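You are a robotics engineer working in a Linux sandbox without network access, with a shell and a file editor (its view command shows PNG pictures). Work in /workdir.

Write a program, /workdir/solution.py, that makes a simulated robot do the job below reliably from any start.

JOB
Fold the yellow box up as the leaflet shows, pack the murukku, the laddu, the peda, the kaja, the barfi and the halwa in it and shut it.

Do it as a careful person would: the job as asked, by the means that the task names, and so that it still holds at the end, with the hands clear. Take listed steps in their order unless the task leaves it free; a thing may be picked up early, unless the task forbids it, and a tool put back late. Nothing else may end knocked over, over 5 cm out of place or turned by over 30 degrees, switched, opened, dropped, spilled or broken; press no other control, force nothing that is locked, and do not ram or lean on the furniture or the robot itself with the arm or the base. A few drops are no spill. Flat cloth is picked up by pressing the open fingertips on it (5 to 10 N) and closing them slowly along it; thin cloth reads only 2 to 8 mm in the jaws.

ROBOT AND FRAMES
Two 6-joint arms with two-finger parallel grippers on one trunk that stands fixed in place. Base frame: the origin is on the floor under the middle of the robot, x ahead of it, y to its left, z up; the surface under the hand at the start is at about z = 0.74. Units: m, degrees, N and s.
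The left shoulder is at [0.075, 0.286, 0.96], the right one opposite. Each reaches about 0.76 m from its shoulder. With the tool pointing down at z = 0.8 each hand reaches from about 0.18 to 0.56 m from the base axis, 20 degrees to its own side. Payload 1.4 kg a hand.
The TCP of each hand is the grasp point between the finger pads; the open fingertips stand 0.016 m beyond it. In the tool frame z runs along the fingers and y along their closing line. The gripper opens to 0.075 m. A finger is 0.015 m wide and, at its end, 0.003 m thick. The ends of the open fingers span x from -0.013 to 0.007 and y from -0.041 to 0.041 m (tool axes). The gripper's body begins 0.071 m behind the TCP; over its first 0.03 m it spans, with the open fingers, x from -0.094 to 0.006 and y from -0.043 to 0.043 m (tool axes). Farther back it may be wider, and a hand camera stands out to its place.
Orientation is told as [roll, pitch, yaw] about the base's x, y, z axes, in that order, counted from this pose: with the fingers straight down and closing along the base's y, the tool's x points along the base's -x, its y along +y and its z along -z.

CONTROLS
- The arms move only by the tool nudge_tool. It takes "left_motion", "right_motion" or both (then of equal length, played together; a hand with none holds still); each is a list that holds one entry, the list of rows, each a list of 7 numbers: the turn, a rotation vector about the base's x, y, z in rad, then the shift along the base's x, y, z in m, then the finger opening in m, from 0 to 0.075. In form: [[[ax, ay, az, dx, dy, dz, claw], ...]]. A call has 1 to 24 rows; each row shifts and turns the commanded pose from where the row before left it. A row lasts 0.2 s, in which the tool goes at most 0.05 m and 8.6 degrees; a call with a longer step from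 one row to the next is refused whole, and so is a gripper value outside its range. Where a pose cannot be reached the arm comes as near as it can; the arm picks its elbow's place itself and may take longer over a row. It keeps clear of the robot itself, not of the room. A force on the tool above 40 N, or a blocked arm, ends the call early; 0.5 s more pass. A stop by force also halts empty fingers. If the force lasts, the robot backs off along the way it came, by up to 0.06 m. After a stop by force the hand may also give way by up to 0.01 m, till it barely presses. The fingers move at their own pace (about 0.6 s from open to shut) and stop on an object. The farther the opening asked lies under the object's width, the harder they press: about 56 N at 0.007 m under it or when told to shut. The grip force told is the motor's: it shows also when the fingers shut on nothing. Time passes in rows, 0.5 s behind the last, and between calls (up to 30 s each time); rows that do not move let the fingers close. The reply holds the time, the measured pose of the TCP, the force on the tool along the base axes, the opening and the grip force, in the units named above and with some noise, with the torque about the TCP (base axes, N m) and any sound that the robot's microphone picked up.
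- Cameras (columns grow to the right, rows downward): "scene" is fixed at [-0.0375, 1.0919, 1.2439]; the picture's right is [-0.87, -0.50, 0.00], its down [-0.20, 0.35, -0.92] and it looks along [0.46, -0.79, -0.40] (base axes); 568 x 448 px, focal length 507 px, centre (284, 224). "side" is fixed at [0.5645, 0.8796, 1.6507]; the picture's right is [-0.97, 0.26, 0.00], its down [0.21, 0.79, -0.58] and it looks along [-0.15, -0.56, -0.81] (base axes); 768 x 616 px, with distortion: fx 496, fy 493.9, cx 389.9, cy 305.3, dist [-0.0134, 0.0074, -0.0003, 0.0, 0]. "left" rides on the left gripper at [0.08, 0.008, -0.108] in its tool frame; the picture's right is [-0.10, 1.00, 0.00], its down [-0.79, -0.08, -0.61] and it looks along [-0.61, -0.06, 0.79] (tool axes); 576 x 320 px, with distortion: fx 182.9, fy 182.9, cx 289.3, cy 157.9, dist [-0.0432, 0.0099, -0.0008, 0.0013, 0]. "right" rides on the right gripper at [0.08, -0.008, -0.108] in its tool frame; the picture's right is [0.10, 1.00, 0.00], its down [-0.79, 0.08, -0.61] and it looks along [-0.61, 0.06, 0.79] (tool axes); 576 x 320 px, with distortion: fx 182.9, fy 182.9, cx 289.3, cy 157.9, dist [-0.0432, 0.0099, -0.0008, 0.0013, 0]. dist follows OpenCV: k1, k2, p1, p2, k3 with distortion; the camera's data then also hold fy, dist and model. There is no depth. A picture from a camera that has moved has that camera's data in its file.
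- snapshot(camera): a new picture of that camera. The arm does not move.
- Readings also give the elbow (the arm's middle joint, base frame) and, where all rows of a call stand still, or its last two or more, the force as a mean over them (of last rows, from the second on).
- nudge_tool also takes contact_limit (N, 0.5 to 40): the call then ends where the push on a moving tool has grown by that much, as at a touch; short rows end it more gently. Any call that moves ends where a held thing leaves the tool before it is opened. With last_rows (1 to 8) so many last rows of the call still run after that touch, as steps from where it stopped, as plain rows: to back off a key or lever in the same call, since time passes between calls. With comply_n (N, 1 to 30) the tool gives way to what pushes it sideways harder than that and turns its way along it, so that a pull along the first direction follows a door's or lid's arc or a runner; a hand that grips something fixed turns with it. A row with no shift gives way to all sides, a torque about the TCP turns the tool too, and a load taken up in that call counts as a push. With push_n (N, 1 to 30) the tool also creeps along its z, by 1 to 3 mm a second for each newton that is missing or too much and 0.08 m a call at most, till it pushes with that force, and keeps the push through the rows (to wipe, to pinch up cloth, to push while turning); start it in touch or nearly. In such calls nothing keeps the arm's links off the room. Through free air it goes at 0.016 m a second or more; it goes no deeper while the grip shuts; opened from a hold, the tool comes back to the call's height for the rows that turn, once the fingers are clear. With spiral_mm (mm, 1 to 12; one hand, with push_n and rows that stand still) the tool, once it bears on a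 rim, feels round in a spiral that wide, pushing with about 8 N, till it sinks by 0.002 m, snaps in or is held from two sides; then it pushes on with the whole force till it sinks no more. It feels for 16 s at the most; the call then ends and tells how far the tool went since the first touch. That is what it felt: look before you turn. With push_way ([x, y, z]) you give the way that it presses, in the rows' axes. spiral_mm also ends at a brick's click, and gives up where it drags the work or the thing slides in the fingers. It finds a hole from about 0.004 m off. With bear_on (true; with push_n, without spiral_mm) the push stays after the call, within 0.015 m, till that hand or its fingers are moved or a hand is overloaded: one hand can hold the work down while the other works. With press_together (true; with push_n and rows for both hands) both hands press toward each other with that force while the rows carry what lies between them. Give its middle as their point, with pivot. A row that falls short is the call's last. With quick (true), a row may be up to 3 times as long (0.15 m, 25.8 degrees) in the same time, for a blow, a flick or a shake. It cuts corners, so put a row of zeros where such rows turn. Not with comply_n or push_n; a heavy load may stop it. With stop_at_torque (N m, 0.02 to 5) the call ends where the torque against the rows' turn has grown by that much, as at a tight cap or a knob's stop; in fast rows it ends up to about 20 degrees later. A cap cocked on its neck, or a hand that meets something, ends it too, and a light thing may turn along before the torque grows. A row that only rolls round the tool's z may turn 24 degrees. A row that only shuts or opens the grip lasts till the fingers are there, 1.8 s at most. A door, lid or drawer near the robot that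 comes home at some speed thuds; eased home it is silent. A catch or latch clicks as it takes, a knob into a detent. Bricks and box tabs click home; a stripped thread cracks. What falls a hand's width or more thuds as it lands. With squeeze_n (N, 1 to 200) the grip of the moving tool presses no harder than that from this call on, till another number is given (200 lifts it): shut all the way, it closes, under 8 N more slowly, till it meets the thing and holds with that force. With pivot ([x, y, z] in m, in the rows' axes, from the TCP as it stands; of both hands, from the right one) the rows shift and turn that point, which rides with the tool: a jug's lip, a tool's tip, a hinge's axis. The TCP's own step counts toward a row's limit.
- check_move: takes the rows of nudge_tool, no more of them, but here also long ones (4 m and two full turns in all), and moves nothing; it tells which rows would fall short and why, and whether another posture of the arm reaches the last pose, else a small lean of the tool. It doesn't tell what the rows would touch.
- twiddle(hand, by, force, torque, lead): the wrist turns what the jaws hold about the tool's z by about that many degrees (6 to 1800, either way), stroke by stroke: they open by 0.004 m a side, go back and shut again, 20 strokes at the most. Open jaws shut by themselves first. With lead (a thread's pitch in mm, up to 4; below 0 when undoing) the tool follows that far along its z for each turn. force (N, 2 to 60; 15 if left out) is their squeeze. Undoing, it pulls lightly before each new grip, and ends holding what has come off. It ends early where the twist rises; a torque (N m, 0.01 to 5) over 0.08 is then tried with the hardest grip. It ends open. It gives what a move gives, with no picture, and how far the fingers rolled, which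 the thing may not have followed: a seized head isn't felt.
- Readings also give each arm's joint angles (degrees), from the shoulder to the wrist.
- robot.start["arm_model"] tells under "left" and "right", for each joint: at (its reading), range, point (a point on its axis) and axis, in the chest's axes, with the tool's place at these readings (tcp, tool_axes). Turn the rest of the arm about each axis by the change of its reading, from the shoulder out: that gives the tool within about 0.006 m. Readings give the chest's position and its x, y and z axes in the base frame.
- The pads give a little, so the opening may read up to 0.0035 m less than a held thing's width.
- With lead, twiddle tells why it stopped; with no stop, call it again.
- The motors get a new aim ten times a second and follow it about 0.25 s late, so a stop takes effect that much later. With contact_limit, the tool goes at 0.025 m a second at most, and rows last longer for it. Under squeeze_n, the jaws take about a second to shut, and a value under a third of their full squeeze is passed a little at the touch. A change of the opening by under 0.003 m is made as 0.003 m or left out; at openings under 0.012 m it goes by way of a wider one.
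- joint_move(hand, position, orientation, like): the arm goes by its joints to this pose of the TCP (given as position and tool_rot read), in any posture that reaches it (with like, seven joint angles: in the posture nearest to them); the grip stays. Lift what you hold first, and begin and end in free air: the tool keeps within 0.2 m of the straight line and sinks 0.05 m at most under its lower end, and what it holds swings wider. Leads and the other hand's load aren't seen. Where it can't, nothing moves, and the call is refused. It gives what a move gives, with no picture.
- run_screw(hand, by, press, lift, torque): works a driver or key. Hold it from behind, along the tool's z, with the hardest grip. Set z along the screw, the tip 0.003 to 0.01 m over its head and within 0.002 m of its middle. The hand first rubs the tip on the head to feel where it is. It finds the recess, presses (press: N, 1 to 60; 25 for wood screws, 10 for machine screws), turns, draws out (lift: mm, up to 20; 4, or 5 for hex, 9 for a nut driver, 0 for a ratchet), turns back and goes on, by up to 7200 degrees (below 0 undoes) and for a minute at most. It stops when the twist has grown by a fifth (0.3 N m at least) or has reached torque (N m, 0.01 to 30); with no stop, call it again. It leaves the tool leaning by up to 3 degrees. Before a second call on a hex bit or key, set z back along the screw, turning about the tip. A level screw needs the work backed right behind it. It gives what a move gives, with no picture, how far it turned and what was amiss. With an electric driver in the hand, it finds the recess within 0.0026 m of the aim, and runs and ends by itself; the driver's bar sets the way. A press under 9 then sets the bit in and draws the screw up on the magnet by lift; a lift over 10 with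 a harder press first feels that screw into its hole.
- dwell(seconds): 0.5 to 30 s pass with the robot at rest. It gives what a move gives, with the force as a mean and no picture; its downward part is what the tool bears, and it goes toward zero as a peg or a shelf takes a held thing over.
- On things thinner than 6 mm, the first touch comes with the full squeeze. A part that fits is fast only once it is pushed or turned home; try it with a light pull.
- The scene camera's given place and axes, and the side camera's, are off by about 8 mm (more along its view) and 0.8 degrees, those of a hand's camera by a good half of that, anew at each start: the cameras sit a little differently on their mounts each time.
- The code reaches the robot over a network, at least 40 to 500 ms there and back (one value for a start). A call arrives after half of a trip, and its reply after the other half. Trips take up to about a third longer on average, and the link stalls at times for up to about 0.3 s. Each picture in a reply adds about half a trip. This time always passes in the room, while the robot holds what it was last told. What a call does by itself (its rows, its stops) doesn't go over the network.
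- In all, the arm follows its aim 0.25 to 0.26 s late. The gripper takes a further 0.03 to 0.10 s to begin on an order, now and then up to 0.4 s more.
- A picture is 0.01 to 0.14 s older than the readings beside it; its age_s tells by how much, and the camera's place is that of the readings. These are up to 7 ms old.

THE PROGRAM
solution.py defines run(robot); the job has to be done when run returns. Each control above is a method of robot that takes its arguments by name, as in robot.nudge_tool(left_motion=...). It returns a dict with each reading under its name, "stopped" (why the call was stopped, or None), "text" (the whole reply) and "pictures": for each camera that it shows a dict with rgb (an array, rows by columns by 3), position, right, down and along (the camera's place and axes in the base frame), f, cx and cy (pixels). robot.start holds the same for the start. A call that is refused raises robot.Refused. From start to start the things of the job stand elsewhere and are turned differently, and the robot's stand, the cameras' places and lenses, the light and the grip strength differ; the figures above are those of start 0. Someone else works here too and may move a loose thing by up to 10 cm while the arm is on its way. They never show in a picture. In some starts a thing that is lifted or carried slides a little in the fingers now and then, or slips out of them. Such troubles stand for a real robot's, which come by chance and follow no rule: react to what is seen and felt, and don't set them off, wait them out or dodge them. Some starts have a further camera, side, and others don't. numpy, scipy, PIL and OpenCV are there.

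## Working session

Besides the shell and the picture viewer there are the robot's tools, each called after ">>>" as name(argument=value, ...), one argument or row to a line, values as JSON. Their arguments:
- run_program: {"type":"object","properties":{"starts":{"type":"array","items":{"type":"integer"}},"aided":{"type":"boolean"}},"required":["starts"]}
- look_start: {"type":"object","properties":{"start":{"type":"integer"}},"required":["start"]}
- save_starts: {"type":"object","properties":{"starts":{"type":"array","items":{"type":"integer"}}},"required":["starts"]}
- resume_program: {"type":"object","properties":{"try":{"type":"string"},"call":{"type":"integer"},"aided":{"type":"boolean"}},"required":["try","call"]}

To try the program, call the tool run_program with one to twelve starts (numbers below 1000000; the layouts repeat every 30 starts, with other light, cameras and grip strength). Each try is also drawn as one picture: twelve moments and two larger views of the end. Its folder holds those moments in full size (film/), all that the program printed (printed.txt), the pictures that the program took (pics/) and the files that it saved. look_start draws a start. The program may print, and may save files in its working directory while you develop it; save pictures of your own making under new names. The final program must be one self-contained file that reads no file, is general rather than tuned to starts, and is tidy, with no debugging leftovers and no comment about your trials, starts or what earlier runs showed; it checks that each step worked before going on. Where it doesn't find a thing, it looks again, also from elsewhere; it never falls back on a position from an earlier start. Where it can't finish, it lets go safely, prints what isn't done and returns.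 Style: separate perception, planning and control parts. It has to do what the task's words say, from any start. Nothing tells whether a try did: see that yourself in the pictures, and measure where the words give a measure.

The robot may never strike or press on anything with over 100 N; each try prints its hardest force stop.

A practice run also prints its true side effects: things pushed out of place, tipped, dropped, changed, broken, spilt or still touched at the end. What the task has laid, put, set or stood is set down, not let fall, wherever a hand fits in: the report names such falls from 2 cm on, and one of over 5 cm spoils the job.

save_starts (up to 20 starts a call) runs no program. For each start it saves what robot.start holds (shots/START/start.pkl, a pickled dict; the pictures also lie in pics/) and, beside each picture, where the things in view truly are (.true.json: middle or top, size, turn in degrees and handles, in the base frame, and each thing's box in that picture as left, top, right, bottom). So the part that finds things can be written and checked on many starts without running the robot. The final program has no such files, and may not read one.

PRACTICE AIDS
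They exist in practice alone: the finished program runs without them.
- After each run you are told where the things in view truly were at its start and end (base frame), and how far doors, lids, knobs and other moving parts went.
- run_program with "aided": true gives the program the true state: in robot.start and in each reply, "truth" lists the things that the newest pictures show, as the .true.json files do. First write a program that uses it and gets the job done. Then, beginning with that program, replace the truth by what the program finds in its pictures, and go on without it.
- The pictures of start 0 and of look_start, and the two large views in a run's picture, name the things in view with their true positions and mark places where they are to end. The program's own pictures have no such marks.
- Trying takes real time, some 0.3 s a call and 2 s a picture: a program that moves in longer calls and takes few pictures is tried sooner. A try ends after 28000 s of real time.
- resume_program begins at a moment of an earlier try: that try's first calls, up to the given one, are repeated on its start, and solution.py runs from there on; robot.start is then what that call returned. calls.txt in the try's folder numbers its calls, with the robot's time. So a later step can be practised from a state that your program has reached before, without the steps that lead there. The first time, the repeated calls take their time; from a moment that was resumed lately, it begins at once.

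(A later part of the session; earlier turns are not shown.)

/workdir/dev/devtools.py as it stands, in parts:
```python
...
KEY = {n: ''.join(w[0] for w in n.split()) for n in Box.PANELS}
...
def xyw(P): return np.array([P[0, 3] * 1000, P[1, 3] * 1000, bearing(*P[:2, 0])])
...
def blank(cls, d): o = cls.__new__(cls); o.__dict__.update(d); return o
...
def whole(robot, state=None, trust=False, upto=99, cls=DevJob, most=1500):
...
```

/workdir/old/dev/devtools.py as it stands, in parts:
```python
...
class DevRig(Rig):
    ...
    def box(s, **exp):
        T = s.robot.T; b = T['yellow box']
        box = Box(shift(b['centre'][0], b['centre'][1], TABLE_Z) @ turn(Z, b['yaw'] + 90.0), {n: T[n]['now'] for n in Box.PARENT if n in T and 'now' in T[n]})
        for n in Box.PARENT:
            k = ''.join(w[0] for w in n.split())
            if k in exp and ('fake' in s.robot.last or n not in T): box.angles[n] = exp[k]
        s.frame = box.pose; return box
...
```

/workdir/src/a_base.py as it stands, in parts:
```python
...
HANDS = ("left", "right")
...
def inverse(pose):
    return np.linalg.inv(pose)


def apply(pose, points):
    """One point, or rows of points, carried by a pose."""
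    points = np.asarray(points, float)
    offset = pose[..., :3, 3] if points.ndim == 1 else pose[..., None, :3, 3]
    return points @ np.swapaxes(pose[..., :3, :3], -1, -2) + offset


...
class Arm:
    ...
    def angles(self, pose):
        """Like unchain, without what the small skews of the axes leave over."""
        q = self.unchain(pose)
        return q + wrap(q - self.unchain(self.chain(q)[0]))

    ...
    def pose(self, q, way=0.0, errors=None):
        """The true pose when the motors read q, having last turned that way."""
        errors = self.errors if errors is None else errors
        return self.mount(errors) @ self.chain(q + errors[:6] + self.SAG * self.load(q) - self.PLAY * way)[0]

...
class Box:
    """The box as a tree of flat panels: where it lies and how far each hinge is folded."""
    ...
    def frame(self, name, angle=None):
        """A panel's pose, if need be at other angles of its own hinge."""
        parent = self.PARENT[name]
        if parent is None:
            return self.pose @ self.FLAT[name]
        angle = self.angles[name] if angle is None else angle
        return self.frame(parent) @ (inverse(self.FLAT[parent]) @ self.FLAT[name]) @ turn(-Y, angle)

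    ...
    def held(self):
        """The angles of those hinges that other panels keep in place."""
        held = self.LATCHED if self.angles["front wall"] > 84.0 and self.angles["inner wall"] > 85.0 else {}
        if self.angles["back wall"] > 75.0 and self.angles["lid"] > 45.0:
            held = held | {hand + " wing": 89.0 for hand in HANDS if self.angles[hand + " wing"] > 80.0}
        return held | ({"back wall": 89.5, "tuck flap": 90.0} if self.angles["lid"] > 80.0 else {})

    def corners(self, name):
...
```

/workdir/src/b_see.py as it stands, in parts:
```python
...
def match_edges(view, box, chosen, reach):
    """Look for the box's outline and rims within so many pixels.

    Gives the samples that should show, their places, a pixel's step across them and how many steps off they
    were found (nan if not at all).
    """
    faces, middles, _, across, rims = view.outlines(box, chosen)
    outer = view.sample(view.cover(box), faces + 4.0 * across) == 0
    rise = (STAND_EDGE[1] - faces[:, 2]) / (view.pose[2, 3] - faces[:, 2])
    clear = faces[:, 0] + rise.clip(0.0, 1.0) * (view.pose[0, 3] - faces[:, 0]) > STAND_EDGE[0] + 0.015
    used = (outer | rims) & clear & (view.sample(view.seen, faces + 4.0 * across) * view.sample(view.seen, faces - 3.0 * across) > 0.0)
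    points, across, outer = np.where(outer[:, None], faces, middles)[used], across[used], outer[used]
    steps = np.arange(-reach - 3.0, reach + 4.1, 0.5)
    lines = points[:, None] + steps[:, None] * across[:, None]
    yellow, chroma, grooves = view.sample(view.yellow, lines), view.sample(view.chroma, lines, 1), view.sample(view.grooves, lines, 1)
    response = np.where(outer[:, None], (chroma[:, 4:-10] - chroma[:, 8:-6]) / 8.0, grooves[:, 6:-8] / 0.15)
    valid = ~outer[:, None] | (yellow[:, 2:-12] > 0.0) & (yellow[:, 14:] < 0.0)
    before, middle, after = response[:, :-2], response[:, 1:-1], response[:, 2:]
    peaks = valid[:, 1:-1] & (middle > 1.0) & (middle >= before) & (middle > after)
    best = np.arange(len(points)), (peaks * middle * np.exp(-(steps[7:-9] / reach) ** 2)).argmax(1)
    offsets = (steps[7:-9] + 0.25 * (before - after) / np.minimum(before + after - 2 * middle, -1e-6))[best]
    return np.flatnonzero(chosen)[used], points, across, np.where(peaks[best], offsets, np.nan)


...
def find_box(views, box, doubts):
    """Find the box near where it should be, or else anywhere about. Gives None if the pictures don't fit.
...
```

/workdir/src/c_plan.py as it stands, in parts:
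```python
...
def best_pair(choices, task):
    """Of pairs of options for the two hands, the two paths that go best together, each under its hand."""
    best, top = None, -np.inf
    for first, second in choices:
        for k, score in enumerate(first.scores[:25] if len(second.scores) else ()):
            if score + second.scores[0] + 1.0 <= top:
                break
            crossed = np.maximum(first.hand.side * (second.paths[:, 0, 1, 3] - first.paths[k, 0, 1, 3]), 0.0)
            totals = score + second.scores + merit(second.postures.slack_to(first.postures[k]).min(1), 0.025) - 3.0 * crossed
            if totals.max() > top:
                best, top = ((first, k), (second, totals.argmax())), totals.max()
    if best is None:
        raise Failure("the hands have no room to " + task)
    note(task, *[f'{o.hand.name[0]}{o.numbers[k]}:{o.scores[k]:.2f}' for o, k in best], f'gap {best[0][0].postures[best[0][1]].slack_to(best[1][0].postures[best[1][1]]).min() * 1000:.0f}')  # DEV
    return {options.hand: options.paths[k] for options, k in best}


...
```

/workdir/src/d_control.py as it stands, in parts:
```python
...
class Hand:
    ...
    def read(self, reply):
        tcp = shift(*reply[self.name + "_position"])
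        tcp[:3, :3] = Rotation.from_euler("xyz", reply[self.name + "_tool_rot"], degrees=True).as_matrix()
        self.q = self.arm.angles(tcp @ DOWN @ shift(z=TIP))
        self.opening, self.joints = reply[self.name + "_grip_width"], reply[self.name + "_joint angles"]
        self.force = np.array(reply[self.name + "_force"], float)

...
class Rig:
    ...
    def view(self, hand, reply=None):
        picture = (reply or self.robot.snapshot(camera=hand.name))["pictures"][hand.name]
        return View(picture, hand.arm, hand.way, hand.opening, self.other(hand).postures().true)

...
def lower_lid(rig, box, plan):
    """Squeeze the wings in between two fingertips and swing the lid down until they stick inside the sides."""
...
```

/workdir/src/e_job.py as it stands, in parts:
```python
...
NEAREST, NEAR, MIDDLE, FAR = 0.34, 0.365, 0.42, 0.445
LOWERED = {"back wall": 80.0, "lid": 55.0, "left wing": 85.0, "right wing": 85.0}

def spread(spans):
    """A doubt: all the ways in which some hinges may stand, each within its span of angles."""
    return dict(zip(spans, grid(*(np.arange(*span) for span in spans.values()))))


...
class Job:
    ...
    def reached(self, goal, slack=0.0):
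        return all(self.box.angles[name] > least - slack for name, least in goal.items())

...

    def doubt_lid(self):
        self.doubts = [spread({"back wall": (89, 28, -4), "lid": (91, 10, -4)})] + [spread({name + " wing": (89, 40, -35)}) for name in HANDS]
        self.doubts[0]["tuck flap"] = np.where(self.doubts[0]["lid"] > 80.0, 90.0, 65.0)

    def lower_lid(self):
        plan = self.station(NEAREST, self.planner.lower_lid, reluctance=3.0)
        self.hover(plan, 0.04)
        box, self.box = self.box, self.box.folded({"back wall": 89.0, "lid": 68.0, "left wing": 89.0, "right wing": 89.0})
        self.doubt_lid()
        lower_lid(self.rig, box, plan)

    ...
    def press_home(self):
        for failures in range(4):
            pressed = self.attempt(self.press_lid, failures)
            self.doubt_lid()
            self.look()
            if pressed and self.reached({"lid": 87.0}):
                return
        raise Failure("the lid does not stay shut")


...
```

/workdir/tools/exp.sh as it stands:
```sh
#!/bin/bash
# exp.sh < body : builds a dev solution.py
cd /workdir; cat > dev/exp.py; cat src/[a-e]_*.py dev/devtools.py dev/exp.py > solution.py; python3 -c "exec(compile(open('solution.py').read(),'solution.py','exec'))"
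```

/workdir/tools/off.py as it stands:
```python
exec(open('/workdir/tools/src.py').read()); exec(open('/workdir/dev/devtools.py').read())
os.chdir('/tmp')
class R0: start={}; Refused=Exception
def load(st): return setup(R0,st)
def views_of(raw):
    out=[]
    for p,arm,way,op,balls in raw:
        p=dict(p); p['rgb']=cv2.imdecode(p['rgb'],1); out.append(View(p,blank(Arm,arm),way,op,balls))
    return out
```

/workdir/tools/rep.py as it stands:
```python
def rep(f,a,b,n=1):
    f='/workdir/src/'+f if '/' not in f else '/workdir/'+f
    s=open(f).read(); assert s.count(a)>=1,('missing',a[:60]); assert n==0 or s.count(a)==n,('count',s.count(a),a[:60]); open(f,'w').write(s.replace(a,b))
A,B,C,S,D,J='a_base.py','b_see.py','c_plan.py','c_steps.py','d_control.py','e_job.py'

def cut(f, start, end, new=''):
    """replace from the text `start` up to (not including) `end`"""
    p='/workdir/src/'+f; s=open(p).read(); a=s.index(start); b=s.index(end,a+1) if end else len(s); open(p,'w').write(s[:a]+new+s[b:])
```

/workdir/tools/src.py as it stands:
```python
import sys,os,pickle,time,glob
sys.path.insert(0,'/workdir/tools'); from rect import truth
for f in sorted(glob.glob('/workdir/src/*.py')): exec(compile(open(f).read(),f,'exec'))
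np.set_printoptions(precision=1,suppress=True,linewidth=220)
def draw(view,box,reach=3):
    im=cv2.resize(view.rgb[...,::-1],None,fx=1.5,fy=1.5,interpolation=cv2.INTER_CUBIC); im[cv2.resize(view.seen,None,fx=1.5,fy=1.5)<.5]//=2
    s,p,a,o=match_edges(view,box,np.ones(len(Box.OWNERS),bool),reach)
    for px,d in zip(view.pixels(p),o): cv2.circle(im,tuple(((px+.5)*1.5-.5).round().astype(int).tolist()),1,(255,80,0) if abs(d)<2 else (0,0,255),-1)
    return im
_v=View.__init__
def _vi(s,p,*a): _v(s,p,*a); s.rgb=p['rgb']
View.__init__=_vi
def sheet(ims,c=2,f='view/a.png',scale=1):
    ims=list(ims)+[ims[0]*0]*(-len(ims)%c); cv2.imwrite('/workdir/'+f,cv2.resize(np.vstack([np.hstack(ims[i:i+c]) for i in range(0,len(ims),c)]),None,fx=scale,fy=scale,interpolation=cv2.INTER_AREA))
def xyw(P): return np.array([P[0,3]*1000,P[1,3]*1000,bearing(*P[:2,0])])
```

```bash
cd /workdir && sed -i 's/find_sweets=lambda v,t,known:/find_sweets=lambda v,b,t,known:/' tools/dry.py && (python3 tools/dry.py 1 & python3 tools/dry.py 8; wait) && python3 tools/looks.py 065_start0/look04 065_start0/look05 065_start1/look06 065_start1/look07 065_start2/look06 064_start9/look06 && tools/exp.sh <<'E'
def run(robot): whole(robot, most=1000, trust=True)
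E
cat > tools/sum.sh <<'E'
#!/bin/bash
# sum.sh RUN : one block a start
for d in /workdir/runs/$1_start*; do echo "== ${d##*/} $(grep DONE $d/log.txt | sed -E 's/#([0-9]+) DONE.*/\1/' | tr '\n' ' ') $(grep DONE $d/log.txt | tail -1 | grep -o 't=.*')"; grep -E "FAIL|NONE|ALARM|GAVE|CRASH|wide|STOP (bring|retreat)" $d/log.txt | grep -v "FAIL the box is not" | sed 's/the move was stopped: //; s/; the commanded.*//' | cut -c1-${2:-130}; done
E
chmod +x tools/sum.sh
```

```text
Trying again: no free way for the hands
Trying again: no free way for the hands
1 calls 366 t 824 cpu 70 365,236,0 420,224,0 365,224,0 460,224,0 340,184,0
8 calls 349 t 761 cpu 86 361,54,-6 420,28,0 365,28,0 460,28,0 340,0,0
065_start0/look0478 376/476 e -3,0,0 l=58(+6) lw=57(-33) rw=62(-28)
065_start0/look0500 390/472 e 1,0,-1 l=70(+1) lw=70(-20) rw=69(-20)
065_start1/look0656 343/403 e 5,0,1 l=64(-4) lw=68(-22) rw=72(-18)
065_start1/look0692 421/481 e 6,0,1 l=90(-1)
065_start2/look0600 327/433 e -5,1,0 ls=91(-1) rs=92(+0)
065_start2/look0618 398/504 e -2,-1,1 l=62(+3) lw=67(-22) rw=66(-24)
064_start9/look0635 421/570 e -8,0,0 l=78(+10) lw=79(-11) rw=66(-24)
20 looks 7 bad; l -0.3/1.5 tf +0.7/0.7 ls -0.8/0.8 lw -21.6/21.6 rs +0.5/0.5 rw -23.5/23.5
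```

```bash
cd /workdir && grep -B4 -m2 "FAIL" /tmp/dry/1/log.txt | cut -c1-120; cat > /tmp/s.py <<'E'
exec(open('/workdir/tools/off.py').read())
ims=[]
for f in ('065_start0/look0478','065_start0/look0500','065_start1/look0656','065_start1/look0692','065_start2/look0618','064_start9/look0635','065_start0/look0523','065_start2/look0641'):
    raw,now,(P,A),gauge,(pose,angles),doubts=pickle.load(open('/workdir/runs/'+f+'.pkl','rb')); views=views_of(raw)
    j=blank(Job,{}); j.doubt_lid()
    found=find_box(views,Box(pose,angles),j.doubts); wide,due,shown=find_box.log
    print(f,wide,shown.sum(),due.sum(),'prior',xyw(inverse(P)@pose),'e',xyw(inverse(P)@found.pose),{KEY[n]:(round(found.angles[n]),round(A.get(n,-1))) for n in ('back wall','lid','left wing','right wing','tuck flap')})
    if f[-3:] in ('635','692'): ims+=[draw(v,found) for v in views]
sheet(ims,scale=.8)
E
python3 /tmp/s.py
```

```text
#164 bring l -65,55,129 e 0,0,0 F 0,1,0 | 
#165 bring r -88,-51,120 e 0,0,0 F -1,0,0 | 
LOOK 365,224,0
PLAN fold the right back ear l14:0.98 r1475:0.66 gap 5
#165 FAIL no free way for the hands
--
#169 bring l -10,55,129 e 0,0,0 F 0,1,0 | 
#170 bring r -33,-51,120 e 0,0,0 F -1,0,0 | 
LOOK 365,224,0
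PLAN fold the right back ear l293:0.57 r1083:0.79 gap 10
#170 FAIL no free way for the hands
065_start0/look0478 False 375.0 480.0 prior [ 9.1  6.1 -0.7] e [-2.7 -0.4  0.4] {'bw': (85, -1), 'l': (59, 53), 'lw': (57, 90), 'rw': (55, 89), 'tf': (62, 64)}
065_start0/look0500 False 372.0 429.0 prior [-0.2  0.9 -0.7] e [ 2.  -0.1 -0.7] {'bw': (91, -1), 'l': (69, 69), 'lw': (89, 90), 'rw': (89, 89), 'tf': (62, 64)}
065_start1/look0656 False 320.0 377.0 prior [10.6  1.7 -0.7] e [ 5.2 -0.   0.9] {'bw': (95, -1), 'l': (63, 68), 'lw': (89, 90), 'rw': (89, 90), 'tf': (60, 61)}
065_start1/look0692 False 421.0 481.0 prior [0.7 0.5 0.6] e [5.5 0.  0.7] {'bw': (90, -1), 'l': (90, 91), 'lw': (89, 88), 'rw': (89, 88), 'tf': (90, -1)}
065_start2/look0618 False 377.0 476.0 prior [13.3  1.6  0.9] e [-2.1 -0.5  0.5] {'bw': (87, -1), 'l': (62, 59), 'lw': (89, 90), 'rw': (89, 90), 'tf': (62, 62)}
064_start9/look0635 False 381.0 548.0 prior [6.8 0.6 0.5] e [-7.2  0.5  0.6] {'bw': (82, -1), 'l': (77, 68), 'lw': (89, 90), 'rw': (89, 90), 'tf': (63, 64)}
065_start0/look0523 False 460.0 542.0 prior [-1.  1.  1.] e [ 3.3 -0.3 -0. ] {'bw': (90, -1), 'l': (90, 91), 'lw': (89, 88), 'rw': (89, 88), 'tf': (90, 89)}
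065_start2/look0641 False 382.0 471.0 prior [1.  0.1 1. ] e [ 0.2 -2.8  0.3] {'bw': (90, -1), 'l': (89, 90), 'lw': (89, -1), 'rw': (89, 88), 'tf': (90, 90)}
```

View /workdir/view/a.png

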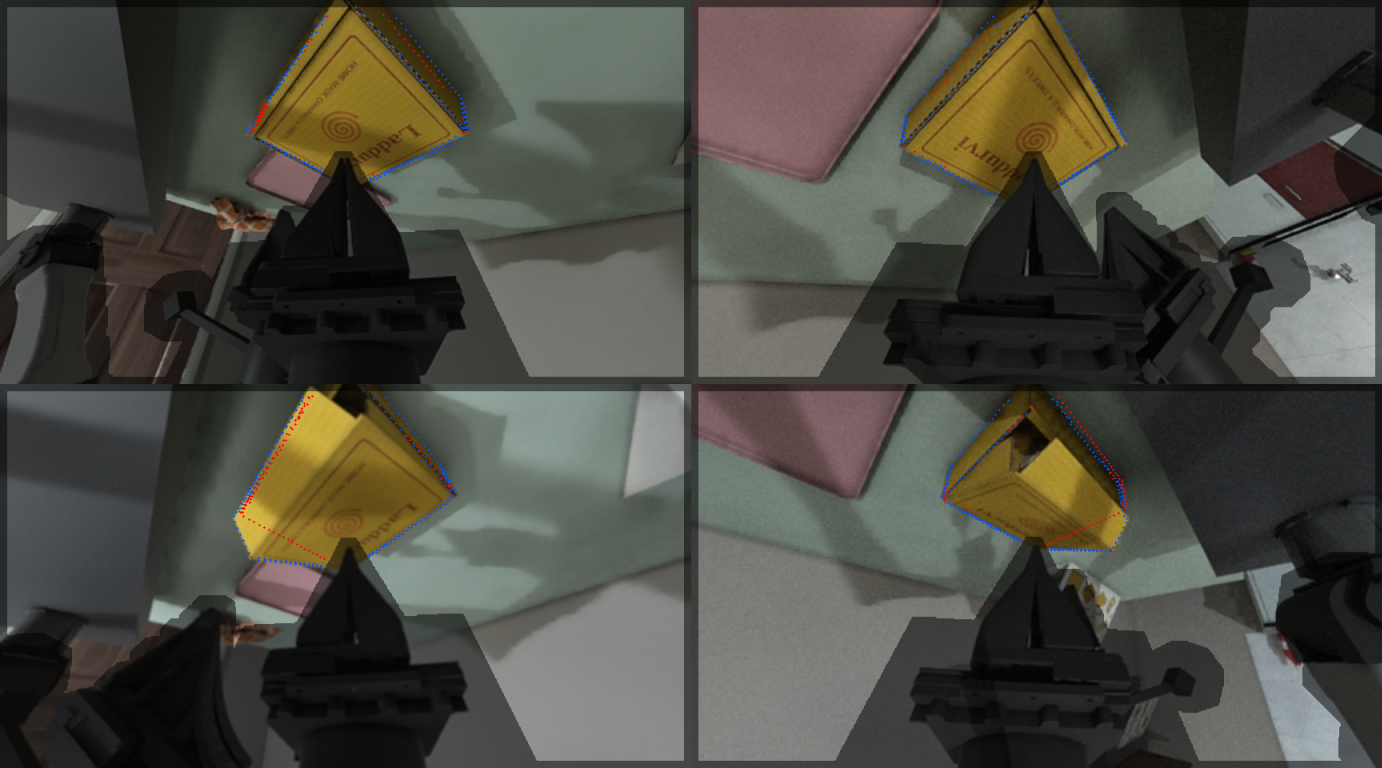

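```bash
cd /workdir && python3 - <<'E'
exec(open('/workdir/tools/rep.py').read())
rep(C,'- 3.0 * crossed','- 10.0 * crossed')
rep(A,'''        if self.angles["back wall"] > 75.0 and self.angles["lid"] > 45.0:
            held = held | {hand + " wing": 89.0 for hand in HANDS if self.angles[hand + " wing"] > 80.0}
        return held | ({"back wall": 89.5, "tuck flap": 90.0} if self.angles["lid"] > 80.0 else {})
''','''        if self.angles["back wall"] + self.angles["lid"] > 138.0:
            held = held | {"back wall": 89.5} | {hand + " wing": 89.0 for hand in HANDS if self.angles[hand + " wing"] > 80.0}
        return held | ({"tuck flap": 90.0} if self.angles["lid"] > 80.0 else {})

    def hides(self, points, eye):
        """Whether the lid or its flap lies between the eye and each of these points."""
        hidden = np.zeros(len(points), bool)
        for name in ("lid", "tuck flap"):
            near, far = (apply(inverse(self.frame(name)), ends) for ends in (eye, points))
            crossings = (near + (far - near) * (abs(near[2]) / (abs(near[2]) + np.abs(far[:, 2:]))))[:, :2]
            hidden |= (near[2] * far[:, 2] < 0.0) & ((crossings > self.OUTLINE[name].min(0)) & (crossings < self.OUTLINE[name].max(0))).all(1)
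        return hidden
''')
rep(B,'''    used = (outer | rims) & clear & (view.sample''','''    rims &= ~box.hides(middles, view.pose[:3, 3])
    used = (outer | rims) & clear & (view.sample''')
rep(J,'LOWERED = {"back wall": 80.0, "lid": 55.0, "left wing": 85.0, "right wing": 85.0}','LOWERED = {"back wall": 80.0, "lid": 56.0}')
cut(J,'    def doubt_lid(self):','    def lower_lid(self):','''    def doubt_lid(self):
        totals = np.arange(181.0, 40.0, -3.0)
        wall = np.interp(totals, (40.0, 95.0, 135.0), (28.0, 65.0, 89.5))
        self.doubts = [{"back wall": wall, "lid": totals - wall, "tuck flap": np.where(totals > 170.0, 90.0, 63.0)}]
        self.doubts += [spread({name + " wing": (89, 0, -42)}) for name in HANDS]

''')
rep(J,'self.reached({"lid": 87.0})','self.reached({"lid": 87.0, "left wing": 80.0, "right wing": 80.0})')
E
python3 /tmp/s.py; tools/exp.sh <<'E'
def run(robot): whole(robot, most=1000, trust=True)
E
```

```text
065_start0/look0478 False 365.0 422.0 prior [ 9.1  6.1 -0.7] e [-1.6 -0.1  0.1] {'bw': (90, -1), 'l': (53, 53), 'lw': (89, 90), 'rw': (89, 89), 'tf': (67, 64)}
065_start0/look0500 False 368.0 395.0 prior [-0.2  0.9 -0.7] e [ 1.3 -0.2 -0.7] {'bw': (90, -1), 'l': (70, 69), 'lw': (89, 90), 'rw': (89, 89), 'tf': (61, 64)}
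065_start1/look0656 False 298.0 321.0 prior [10.6  1.7 -0.7] e [ 1.  -0.1  0.9] {'bw': (90, -1), 'l': (69, 68), 'lw': (89, 90), 'rw': (89, 90), 'tf': (59, 61)}
065_start1/look0692 False 420.0 483.0 prior [0.7 0.5 0.6] e [5.5 0.  0.7] {'bw': (90, -1), 'l': (90, 91), 'lw': (89, 88), 'rw': (89, 88), 'tf': (90, -1)}
065_start2/look0618 False 373.0 441.0 prior [13.3  1.6  0.9] e [-1.3 -0.4  0.5] {'bw': (90, -1), 'l': (60, 59), 'lw': (89, 90), 'rw': (89, 90), 'tf': (64, 62)}
064_start9/look0635 False 360.0 426.0 prior [6.8 0.6 0.5] e [0.3 0.2 0.9] {'bw': (90, -1), 'l': (70, 68), 'lw': (89, 90), 'rw': (89, 90), 'tf': (61, 64)}
065_start0/look0523 False 458.0 543.0 prior [-1.  1.  1.] e [ 3.3 -0.3 -0. ] {'bw': (90, -1), 'l': (90, 91), 'lw': (89, 88), 'rw': (89, 88), 'tf': (90, 89)}
065_start2/look0641 False 382.0 471.0 prior [1.  0.1 1. ] e [ 0.2 -2.8  0.3] {'bw': (90, -1), 'l': (89, 90), 'lw': (89, -1), 'rw': (89, 88), 'tf': (90, 90)}
```

>>> run_program(
  starts=[3,4,5,6,7,8,10,11,12,13,14,15],
  aided=true,
)

```text
start 3: the program ran to its end; ended at 1135 s after 509 calls; force stops 0; side effects: none; picture: runs/066_start3/film.png
truly, at the start (base frame, m): yellow box middle [0.392, 0.19, 0.741], turned -76.0 degrees; murukku middle [0.463, -0.043, 0.753], turned -106.0 degrees; yellow box inside top [0.394, 0.191, 0.743], turned -76.0 degrees; laddu middle [0.461, -0.133, 0.761], turned -99.0 degrees; peda middle [0.549, -0.045, 0.753], turned -92.0 degrees; kaja middle [0.547, -0.135, 0.753], turned -85.0 degrees; barfi middle [0.635, -0.047, 0.753], turned -78.0 degrees; halwa middle [0.633, -0.137, 0.754], turned -71.0 degrees; yellow box front wall middle [0.283, 0.163, 0.741], turned to -0.0 degrees (shut 90.0, open 0.0); yellow box wall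 top middle [0.255, 0.156, 0.741], turned to -0.0 degrees (shut 90.0, open 0.0); yellow box right front ear middle [0.313, 0.044, 0.741], turned to -0.0 degrees (shut 90.0, open 0.0); yellow box inner wall middle [0.228, 0.149, 0.741], turned to -0.0 degrees (shut 90.0, open 0.0); yellow box right side middle [0.422, 0.072, 0.741], turned to 0.0 degrees (shut 90.0, open 0.0); yellow box left front ear middle [0.253, 0.281, 0.741], turned to -0.0 degrees (shut 90.0, open 0.0); yellow box left side middle [0.362, 0.309, 0.741], turned to 0.0 degrees (shut 90.0, open 0.0); yellow box back wall middle [0.501, 0.218, 0.741], turned to -0.0 degrees (shut 90.0, open 0.0)
truly, at the end (base frame, m): yellow box middle [0.305, 0.15, 0.741], turned -95.0 degrees; murukku middle [0.266, 0.102, 0.752], turned -80.0 degrees; yellow box inside top [0.307, 0.15, 0.743], turned -95.0 degrees; laddu middle [0.332, 0.094, 0.76], turned -33.0 degrees; peda middle [0.348, 0.204, 0.752], turned -64.0 degrees; kaja middle [0.28, 0.202, 0.752], turned -85.0 degrees; barfi middle [0.271, 0.156, 0.752], turned 14.0 degrees; halwa middle [0.34, 0.149, 0.753], turned 0.0 degrees; yellow box left side middle [0.313, 0.246, 0.767], turned to 90.7 degrees (shut 90.0, open 0.0); yellow box left lid wing middle [0.315, 0.242, 0.769], turned to 88.1 degrees (shut 90.0, open 0.0); yellow box left front ear middle [0.227, 0.224, 0.767], turned to 89.6 degrees (shut 90.0, open 0.0); dishcloth middle [0.456, -0.397, 0.759], its own corners [[0.414, -0.374, 0.741], [0.411, -0.453, 0.747], [0.553, -0.444, 0.742], [0.6, -0.322, 0.741]], 27% lying open; yellow box left back ear middle [0.394, 0.211, 0.767], turned to 89.6 degrees (shut 90.0, open 0.0); yellow box wall top middle [0.222, 0.157, 0.793], turned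 to 83.3 degrees (shut 90.0, open 0.0); yellow box lid middle [0.31, 0.15, 0.789], turned to 92.5 degrees (shut 90.0, open 0.0); yellow box inner wall middle [0.226, 0.157, 0.768], turned to 95.8 degrees (shut 90.0, open 0.0)
truly, parts that move: yellow box front wall turns from 90 (shut) to 0 (open) degrees: -0 at the start, -0 to 90.5 on the way, 89.5 at the end; yellow box wall top turns from 90 (shut) to 0 (open) degrees: -0 at the start, -0 to 96.5 on the way, 83.3 at the end; yellow box right front ear turns from 90 (shut) to 0 (open) degrees: -0 at the start, -73.6 to 164.1 on the way, 89.6 at the end; yellow box inner wall turns from 90 (shut) to 0 (open) degrees: -0 at the start, -0 to 110 on the way, 95.8 at the end; yellow box right side turns from 90 (shut) to 0 (open) degrees: 0 at the start, 0 to 159.7 on the way, 90 at the end; yellow box left front ear turns from 90 (shut) to 0 (open) degrees: -0 at the start, -68.8 to 172 on the way, 89.6 at the end; yellow box left side turns from 90 (shut) to 0 (open) degrees: 0 at the start, 0 to 158.3 on the way, 90.7 at the end; yellow box back wall turns from 90 (shut) to 0 (open) degrees: -0 at the start, -0.9 to 90.5 on the way, 90.1 at the end
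Trying again: the halwa is not where it was
Trying again: the move was stopped: stopped in row 3 (left hand): the held thing left the tool; the commanded pose is now the measured one

start 4: the program ran to its end; ended at 1357 s after 631 calls; force stops 0; side effects: none; picture: runs/066_start4/film.png
truly, at the start (base frame, m): yellow box middle [0.367, 0.193, 0.741], turned -80.0 degrees; murukku middle [0.394, -0.044, 0.753], turned -106.0 degrees; yellow box inside top [0.369, 0.193, 0.743], turned -80.0 degrees; laddu middle [0.392, -0.134, 0.761], turned -99.0 degrees; peda middle [0.48, -0.046, 0.753], turned -92.0 degrees; kaja middle [0.478, -0.136, 0.753], turned -85.0 degrees; barfi middle [0.566, -0.048, 0.753], turned -78.0 degrees; halwa middle [0.564, -0.138, 0.754], turned -71.0 degrees; dishcloth middle [0.406, -0.397, 0.759], its own corners [[0.364, -0.374, 0.741], [0.361, -0.453, 0.747], [0.503, -0.444, 0.742], [0.55, -0.322, 0.741]], 27% lying open; yellow box right front ear middle [0.279, 0.053, 0.741], turned to -0.0 degrees (shut 90.0, open 0.0); yellow box wall top middle [0.228, 0.167, 0.741], turned to -0.0 degrees (shut 90.0, open 0.0); yellow box front wall middle [0.257, 0.173, 0.741], turned to -0.0 degrees (shut 90.0, open 0.0); yellow box inner wall middle [0.2, 0.162, 0.741], turned to -0.0 degrees (shut 90.0, open 0.0); yellow box right side middle [0.389, 0.073, 0.741], turned to 0.0 degrees (shut 90.0, open 0.0); yellow box left front ear middle [0.234, 0.293, 0.741], turned to -0.0 degrees (shut 90.0, open 0.0); yellow box right back ear middle [0.499, 0.093, 0.741], turned to 0.0 degrees (shut 90.0, open 0.0)
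truly, at the end (base frame, m): yellow box middle [0.34, 0.179, 0.741], turned -77.0 degrees; murukku middle [0.311, 0.176, 0.752], turned -77.0 degrees; yellow box inside top [0.342, 0.179, 0.743], turned -77.0 degrees; laddu middle [0.316, 0.12, 0.76], turned -52.0 degrees; peda middle [0.295, 0.227, 0.752], turned -44.0 degrees; kaja middle [0.39, 0.132, 0.752], turned -26.0 degrees; barfi middle [0.361, 0.243, 0.752], turned -31.0 degrees; halwa middle [0.379, 0.188, 0.753], turned -21.0 degrees; yellow box left side middle [0.318, 0.273, 0.767], turned to 89.8 degrees (shut 90.0, open 0.0); dishcloth middle [0.406, -0.397, 0.759], its own corners [[0.364, -0.374, 0.741], [0.361, -0.453, 0.747], [0.503, -0.444, 0.742], [0.55, -0.322, 0.741]], 27% lying open; yellow box left back ear middle [0.401, 0.264, 0.767], turned to 98.7 degrees (shut 90.0, open 0.0); yellow box left front ear middle [0.243, 0.225, 0.767], turned to 89.6 degrees (shut 90.0, open 0.0); yellow box wall top middle [0.259, 0.159, 0.793], turned to 82.7 degrees (shut 90.0, open 0.0); yellow box left lid wing middle [0.519, 0.329, 0.796], turned to 50.4 degrees (shut 90.0, open 0.0); yellow box inner wall middle [0.263, 0.16, 0.768], turned to 96.4 degrees (shut 90.0, open 0.0); yellow box front wall middle [0.256, 0.158, 0.767], turned to 89.5 degrees (shut 90.0, open 0.0)
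truly, parts that move: yellow box right front ear turns from 90 (shut) to 0 (open) degrees: -0 at the start, -57.5 to 170.2 on the way, 89.6 at the end; yellow box wall top turns from 90 (shut) to 0 (open) degrees: -0 at the start, -0 to 98.3 on the way, 82.7 at the end; yellow box front wall turns from 90 (shut) to 0 (open) degrees: -0 at the start, -0 to 90.7 on the way, 89.5 at the end; yellow box inner wall turns from 90 (shut) to 0 (open) degrees: -0 at the start, -0 to 104.4 on the way, 96.4 at the end; yellow box right side turns from 90 (shut) to 0 (open) degrees: 0 at the start, 0 to 155.3 on the way, 90.2 at the end; yellow box left front ear turns from 90 (shut) to 0 (open) degrees: -0 at the start, -68.9 to 169.5 on the way, 89.6 at the end; yellow box right back ear turns from 90 (shut) to 0 (open) degrees: 0 at the start, -32.3 to 172 on the way, 96 at the end; yellow box left side turns from 90 (shut) to 0 (open) degrees: 0 at the start, 0 to 158.2 on the way, 89.8 at the end
Trying again: the move was stopped: row 3 (row 3: the arm would meet the robot's body; short by 0.012 m and 2.0 degrees)
Trying again: the box is not where it was

start 5: the program ran to its end; ended at 1062 s after 525 calls; force stops 0; side effects: none; picture: runs/066_start5/film.png
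truly, at the start (base frame, m): yellow box middle [0.417, 0.126, 0.741], turned -90.0 degrees; murukku middle [0.394, -0.095, 0.753], turned -105.0 degrees; yellow box inside top [0.419, 0.126, 0.743], turned -90.0 degrees; laddu middle [0.394, -0.185, 0.761], turned -98.0 degrees; peda middle [0.48, -0.095, 0.753], turned -91.0 degrees; kaja middle [0.48, -0.185, 0.753], turned -84.0 degrees; barfi middle [0.566, -0.095, 0.753], turned -77.0 degrees; halwa middle [0.566, -0.185, 0.754], turned -70.0 degrees; yellow box front wall middle [0.305, 0.125, 0.741], turned to -0.0 degrees (shut 90.0, open 0.0); yellow box wall top middle [0.276, 0.125, 0.741], turned to -0.0 degrees (shut 90.0, open 0.0); yellow box inner wall middle [0.247, 0.125, 0.741], turned to -0.0 degrees (shut 90.0, open 0.0); yellow box right front ear middle [0.305, 0.003, 0.741], turned to -0.0 degrees (shut 90.0, open 0.0); yellow box right side middle [0.418, 0.004, 0.741], turned to 0.0 degrees (shut 90.0, open 0.0); yellow box left front ear middle [0.304, 0.247, 0.741], turned to -0.0 degrees (shut 90.0, open 0.0); pink tray middle [0.48, -0.14, 0.747], turned -90.0 degrees; yellow box left side middle [0.416, 0.248, 0.741], turned to 0.0 degrees (shut 90.0, open 0.0)
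truly, at the end (base frame, m): yellow box middle [0.302, 0.117, 0.741], turned -95.0 degrees; murukku middle [0.272, 0.121, 0.752], turned -92.0 degrees; yellow box inside top [0.304, 0.117, 0.743], turned -95.0 degrees; laddu middle [0.262, 0.071, 0.76], turned -61.0 degrees; peda middle [0.27, 0.18, 0.752], turned -55.0 degrees; kaja middle [0.336, 0.06, 0.752], turned -52.0 degrees; barfi middle [0.345, 0.169, 0.752], turned -46.0 degrees; halwa middle [0.339, 0.118, 0.753], turned -30.0 degrees; dishcloth middle [0.406, -0.447, 0.759], its own corners [[0.364, -0.424, 0.741], [0.361, -0.503, 0.747], [0.503, -0.494, 0.742], [0.55, -0.372, 0.741]], 27% lying open; yellow box left side middle [0.311, 0.213, 0.767], turned to 90.4 degrees (shut 90.0, open 0.0); yellow box left lid wing middle [0.314, 0.209, 0.769], turned to 88.0 degrees (shut 90.0, open 0.0); yellow box left front ear middle [0.225, 0.191, 0.767], turned to 89.6 degrees (shut 90.0, open 0.0); yellow box left back ear middle [0.391, 0.177, 0.767], turned to 89.5 degrees (shut 90.0, open 0.0); yellow box wall top middle [0.219, 0.125, 0.793], turned to 80.3 degrees (shut 90.0, open 0.0); yellow box lid middle [0.308, 0.117, 0.789], turned to 93.4 degrees (shut 90.0, open 0.0); yellow box inner wall middle [0.223, 0.124, 0.769], turned to 98.8 degrees (shut 90.0, open 0.0)
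truly, parts that move: yellow box front wall turns from 90 (shut) to 0 (open) degrees: -0 at the start, -0 to 90.6 on the way, 89.5 at the end; yellow box wall top turns from 90 (shut) to 0 (open) degrees: -0 at the start, -0 to 97.2 on the way, 80.3 at the end; yellow box inner wall turns from 90 (shut) to 0 (open) degrees: -0 at the start, -0 to 111.7 on the way, 98.8 at the end; yellow box right front ear turns from 90 (shut) to 0 (open) degrees: -0 at the start, -71.7 to 172 on the way, 89.6 at the end; yellow box right side turns from 90 (shut) to 0 (open) degrees: 0 at the start, 0 to 159.1 on the way, 90 at the end; yellow box left front ear turns from 90 (shut) to 0 (open) degrees: -0 at the start, -65.8 to 172 on the way, 89.6 at the end; yellow box left side turns from 90 (shut) to 0 (open) degrees: 0 at the start, 0 to 157.5 on the way, 90.4 at the end; yellow box left back ear turns from 90 (shut) to 0 (open) degrees: 0 at the start, -65.8 to 163 on the way, 89.5 at the end
Trying again: the move was stopped: stopped in row 7 (left hand): the arm was blocked; the commanded pose is now the measured one
Trying again: the move was stopped: stopped in row 4 (left hand): the held thing left the tool; the commanded pose is now the measured one

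start 6: the program ran to its end; ended at 656 s after 360 calls; force stops 0; side effects: none; picture: runs/066_start6/film.png
truly, at the start (base frame, m): yellow box middle [0.366, 0.212, 0.741], turned -106.0 degrees; murukku middle [0.344, -0.045, 0.753], turned -105.0 degrees; yellow box inside top [0.367, 0.211, 0.743], turned -106.0 degrees; laddu middle [0.344, -0.135, 0.761], turned -98.0 degrees; peda middle [0.43, -0.045, 0.753], turned -91.0 degrees; kaja middle [0.43, -0.135, 0.753], turned -84.0 degrees; barfi middle [0.516, -0.045, 0.753], turned -77.0 degrees; halwa middle [0.516, -0.135, 0.754], turned -70.0 degrees; yellow box right side middle [0.332, 0.094, 0.741], turned to 0.0 degrees (shut 90.0, open 0.0); yellow box right front ear middle [0.224, 0.126, 0.741], turned to -0.0 degrees (shut 90.0, open 0.0); yellow box right back ear middle [0.439, 0.063, 0.741], turned to 0.0 degrees (shut 90.0, open 0.0); yellow box front wall middle [0.258, 0.243, 0.741], turned to -0.0 degrees (shut 90.0, open 0.0); yellow box wall top middle [0.23, 0.251, 0.741], turned to -0.0 degrees (shut 90.0, open 0.0); yellow box back wall middle [0.474, 0.18, 0.741], turned to -0.0 degrees (shut 90.0, open 0.0); yellow box inner wall middle [0.203, 0.259, 0.741], turned to -0.0 degrees (shut 90.0, open 0.0); pink tray middle [0.43, -0.09, 0.747], turned -90.0 degrees
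truly, at the end (base frame, m): yellow box middle [0.359, 0.219, 0.742], turned -87.0 degrees; murukku middle [0.344, -0.045, 0.753], turned -105.0 degrees; yellow box inside top [0.36, 0.219, 0.743], turned -87.0 degrees; laddu middle [0.344, -0.135, 0.761], turned -98.0 degrees; peda middle [0.43, -0.045, 0.753], turned -91.0 degrees; kaja middle [0.43, -0.135, 0.753], turned -84.0 degrees; barfi middle [0.516, -0.045, 0.753], turned -77.0 degrees; halwa middle [0.516, -0.135, 0.754], turned -70.0 degrees; dishcloth middle [0.356, -0.397, 0.759], its own corners [[0.314, -0.374, 0.741], [0.311, -0.453, 0.747], [0.453, -0.444, 0.742], [0.5, -0.322, 0.741]], 27% lying open; yellow box left side middle [0.353, 0.341, 0.742], turned to 0.0 degrees (shut 90.0, open 0.0); yellow box left front ear middle [0.24, 0.335, 0.742], turned to 0.1 degrees (shut 90.0, open 0.0); yellow box left back ear middle [0.464, 0.346, 0.742], turned to 0.1 degrees (shut 90.0, open 0.0); yellow box front wall middle [0.247, 0.213, 0.742], turned to 0.1 degrees (shut 90.0, open 0.0); yellow box wall top middle [0.218, 0.212, 0.742], turned to -0.0 degrees (shut 90.0, open 0.0); yellow box inner wall middle [0.189, 0.211, 0.742], turned to 0.0 degrees (shut 90.0, open 0.0); yellow box back wall middle [0.471, 0.224, 0.742], turned to 0.0 degrees (shut 90.0, open 0.0)
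truly, parts that move: yellow box right side turns from 90 (shut) to 0 (open) degrees: 0 at the start, 0 to 159.3 on the way, 81 at the end; yellow box right front ear turns from 90 (shut) to 0 (open) degrees: -0 at the start, -72.2 to -0 on the way, -28.4 at the end; yellow box right back ear turns from 90 (shut) to 0 (open) degrees: 0 at the start, -72.2 to 0 on the way, -26.2 at the end; yellow box front wall turns from 90 (shut) to 0 (open) degrees: -0 at the start, -0 to 0.1 on the way, 0.1 at the end; yellow box wall top turns from 90 (shut) to 0 (open) degrees: -0 at the start, -0 to -0 on the way, -0 at the end; yellow box back wall turns from 90 (shut) to 0 (open) degrees: -0 at the start, -0 to -0 on the way, 0 at the end; yellow box inner wall turns from 90 (shut) to 0 (open) degrees: -0 at the start, -0 to -0 on the way, 0 at the end; yellow box left side turns from 90 (shut) to 0 (open) degrees: 0 at the start, 0 to 1.2 on the way, 0 at the end
Trying again: the move was stopped: row 7 (row 7: the arm would meet the robot's body; short by 0.011 m and 3.0 degrees)
Trying again: the box does not come to lie where the hands have room
GAVE UP raise the left side it did not work, though tried again and again

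start 7: the program ran to its end; ended at 1272 s after 640 calls; force stops 0; side effects: none; picture: runs/066_start7/film.png
truly, at the start (base frame, m): yellow box middle [0.421, 0.207, 0.741], turned -91.0 degrees; murukku middle [0.394, -0.045, 0.753], turned -105.0 degrees; yellow box inside top [0.423, 0.207, 0.743], turned -91.0 degrees; laddu middle [0.394, -0.135, 0.761], turned -98.0 degrees; peda middle [0.48, -0.045, 0.753], turned -91.0 degrees; kaja middle [0.48, -0.135, 0.753], turned -84.0 degrees; barfi middle [0.566, -0.045, 0.753], turned -77.0 degrees; halwa middle [0.566, -0.135, 0.754], turned -70.0 degrees; pink tray middle [0.48, -0.09, 0.747], turned -90.0 degrees; yellow box right front ear middle [0.306, 0.088, 0.741], turned to -0.0 degrees (shut 90.0, open 0.0); yellow box front wall middle [0.309, 0.209, 0.741], turned to -0.0 degrees (shut 90.0, open 0.0); yellow box wall top middle [0.28, 0.21, 0.741], turned to -0.0 degrees (shut 90.0, open 0.0); yellow box inner wall middle [0.252, 0.211, 0.741], turned to -0.0 degrees (shut 90.0, open 0.0); yellow box right side middle [0.418, 0.085, 0.741], turned to 0.0 degrees (shut 90.0, open 0.0); dishcloth middle [0.406, -0.397, 0.759], its own corners [[0.364, -0.374, 0.741], [0.361, -0.453, 0.747], [0.503, -0.444, 0.742], [0.55, -0.322, 0.741]], 27% lying open; yellow box left front ear middle [0.312, 0.331, 0.741], turned to -0.0 degrees (shut 90.0, open 0.0)
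truly, at the end (base frame, m): yellow box middle [0.298, 0.134, 0.741], turned -96.0 degrees; murukku middle [0.268, 0.138, 0.752], turned -97.0 degrees; yellow box inside top [0.3, 0.134, 0.743], turned -96.0 degrees; laddu middle [0.255, 0.086, 0.76], turned -70.0 degrees; peda middle [0.267, 0.196, 0.752], turned -64.0 degrees; kaja middle [0.328, 0.076, 0.752], turned -62.0 degrees; barfi middle [0.34, 0.188, 0.752], turned -52.0 degrees; halwa middle [0.336, 0.133, 0.753], turned -38.0 degrees; dishcloth middle [0.406, -0.397, 0.759], its own corners [[0.364, -0.374, 0.741], [0.361, -0.453, 0.747], [0.503, -0.444, 0.742], [0.55, -0.322, 0.741]], 27% lying open; yellow box left side middle [0.309, 0.23, 0.767], turned to 90.1 degrees (shut 90.0, open 0.0); yellow box left lid wing middle [0.312, 0.226, 0.769], turned to 88.0 degrees (shut 90.0, open 0.0); yellow box left front ear middle [0.223, 0.21, 0.767], turned to 89.6 degrees (shut 90.0, open 0.0); yellow box left back ear middle [0.389, 0.192, 0.767], turned to 89.5 degrees (shut 90.0, open 0.0); yellow box wall top middle [0.215, 0.144, 0.793], turned to 82.3 degrees (shut 90.0, open 0.0); yellow box lid middle [0.305, 0.133, 0.789], turned to 93.7 degrees (shut 90.0, open 0.0); yellow box inner wall middle [0.219, 0.143, 0.768], turned to 96.8 degrees (shut 90.0, open 0.0)
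truly, parts that move: yellow box right front ear turns from 90 (shut) to 0 (open) degrees: -0 at the start, -74.2 to 162.3 on the way, 89.6 at the end; yellow box front wall turns from 90 (shut) to 0 (open) degrees: -0 at the start, -0 to 90.6 on the way, 89.5 at the end; yellow box wall top turns from 90 (shut) to 0 (open) degrees: -0 at the start, -0.5 to 97.6 on the way, 82.3 at the end; yellow box inner wall turns from 90 (shut) to 0 (open) degrees: -0 at the start, -0.4 to 109.1 on the way, 96.8 at the end; yellow box right side turns from 90 (shut) to 0 (open) degrees: 0 at the start, 0 to 159.9 on the way, 90.1 at the end; yellow box left front ear turns from 90 (shut) to 0 (open) degrees: -0 at the start, -54.4 to 169.5 on the way, 89.6 at the end; yellow box left side turns from 90 (shut) to 0 (open) degrees: 0 at the start, 0 to 154.1 on the way, 90.1 at the end; yellow box right back ear turns from 90 (shut) to 0 (open) degrees: 0 at the start, -35.6 to 165.4 on the way, 89.5 at the end
Trying again: the box does not come to lie where the hands have room
Trying again: the move was stopped: stopped in row 7 (left hand): the arm was blocked; the commanded pose is now the measured one
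Trying again: the move was stopped: stopped in row 4 (left hand): the held thing left the tool; the commanded pose is now the measured one

start 8: the program ran to its end; ended at 802 s after 392 calls; force stops 0; side effects: none; picture: runs/066_start8/film.png
truly, at the start (base frame, m): yellow box middle [0.361, 0.054, 0.741], turned -96.0 degrees; murukku middle [0.359, -0.191, 0.753], turned -108.0 degrees; yellow box inside top [0.362, 0.054, 0.743], turned -96.0 degrees; laddu middle [0.354, -0.28, 0.761], turned -101.0 degrees; peda middle [0.445, -0.196, 0.753], turned -94.0 degrees; kaja middle [0.44, -0.285, 0.753], turned -87.0 degrees; barfi middle [0.531, -0.201, 0.753], turned -80.0 degrees; halwa middle [0.526, -0.29, 0.754], turned -73.0 degrees; yellow box right front ear middle [0.236, -0.055, 0.741], turned to -0.0 degrees (shut 90.0, open 0.0); yellow box front wall middle [0.249, 0.066, 0.741], turned to -0.0 degrees (shut 90.0, open 0.0); yellow box wall top middle [0.22, 0.069, 0.741], turned to -0.0 degrees (shut 90.0, open 0.0); yellow box right side middle [0.348, -0.067, 0.741], turned to 0.0 degrees (shut 90.0, open 0.0); yellow box inner wall middle [0.192, 0.072, 0.741], turned to -0.0 degrees (shut 90.0, open 0.0); pink tray middle [0.443, -0.241, 0.747], turned -93.0 degrees; yellow box left front ear middle [0.262, 0.188, 0.741], turned to -0.0 degrees (shut 90.0, open 0.0); yellow box right back ear middle [0.459, -0.079, 0.741], turned to 0.0 degrees (shut 90.0, open 0.0)
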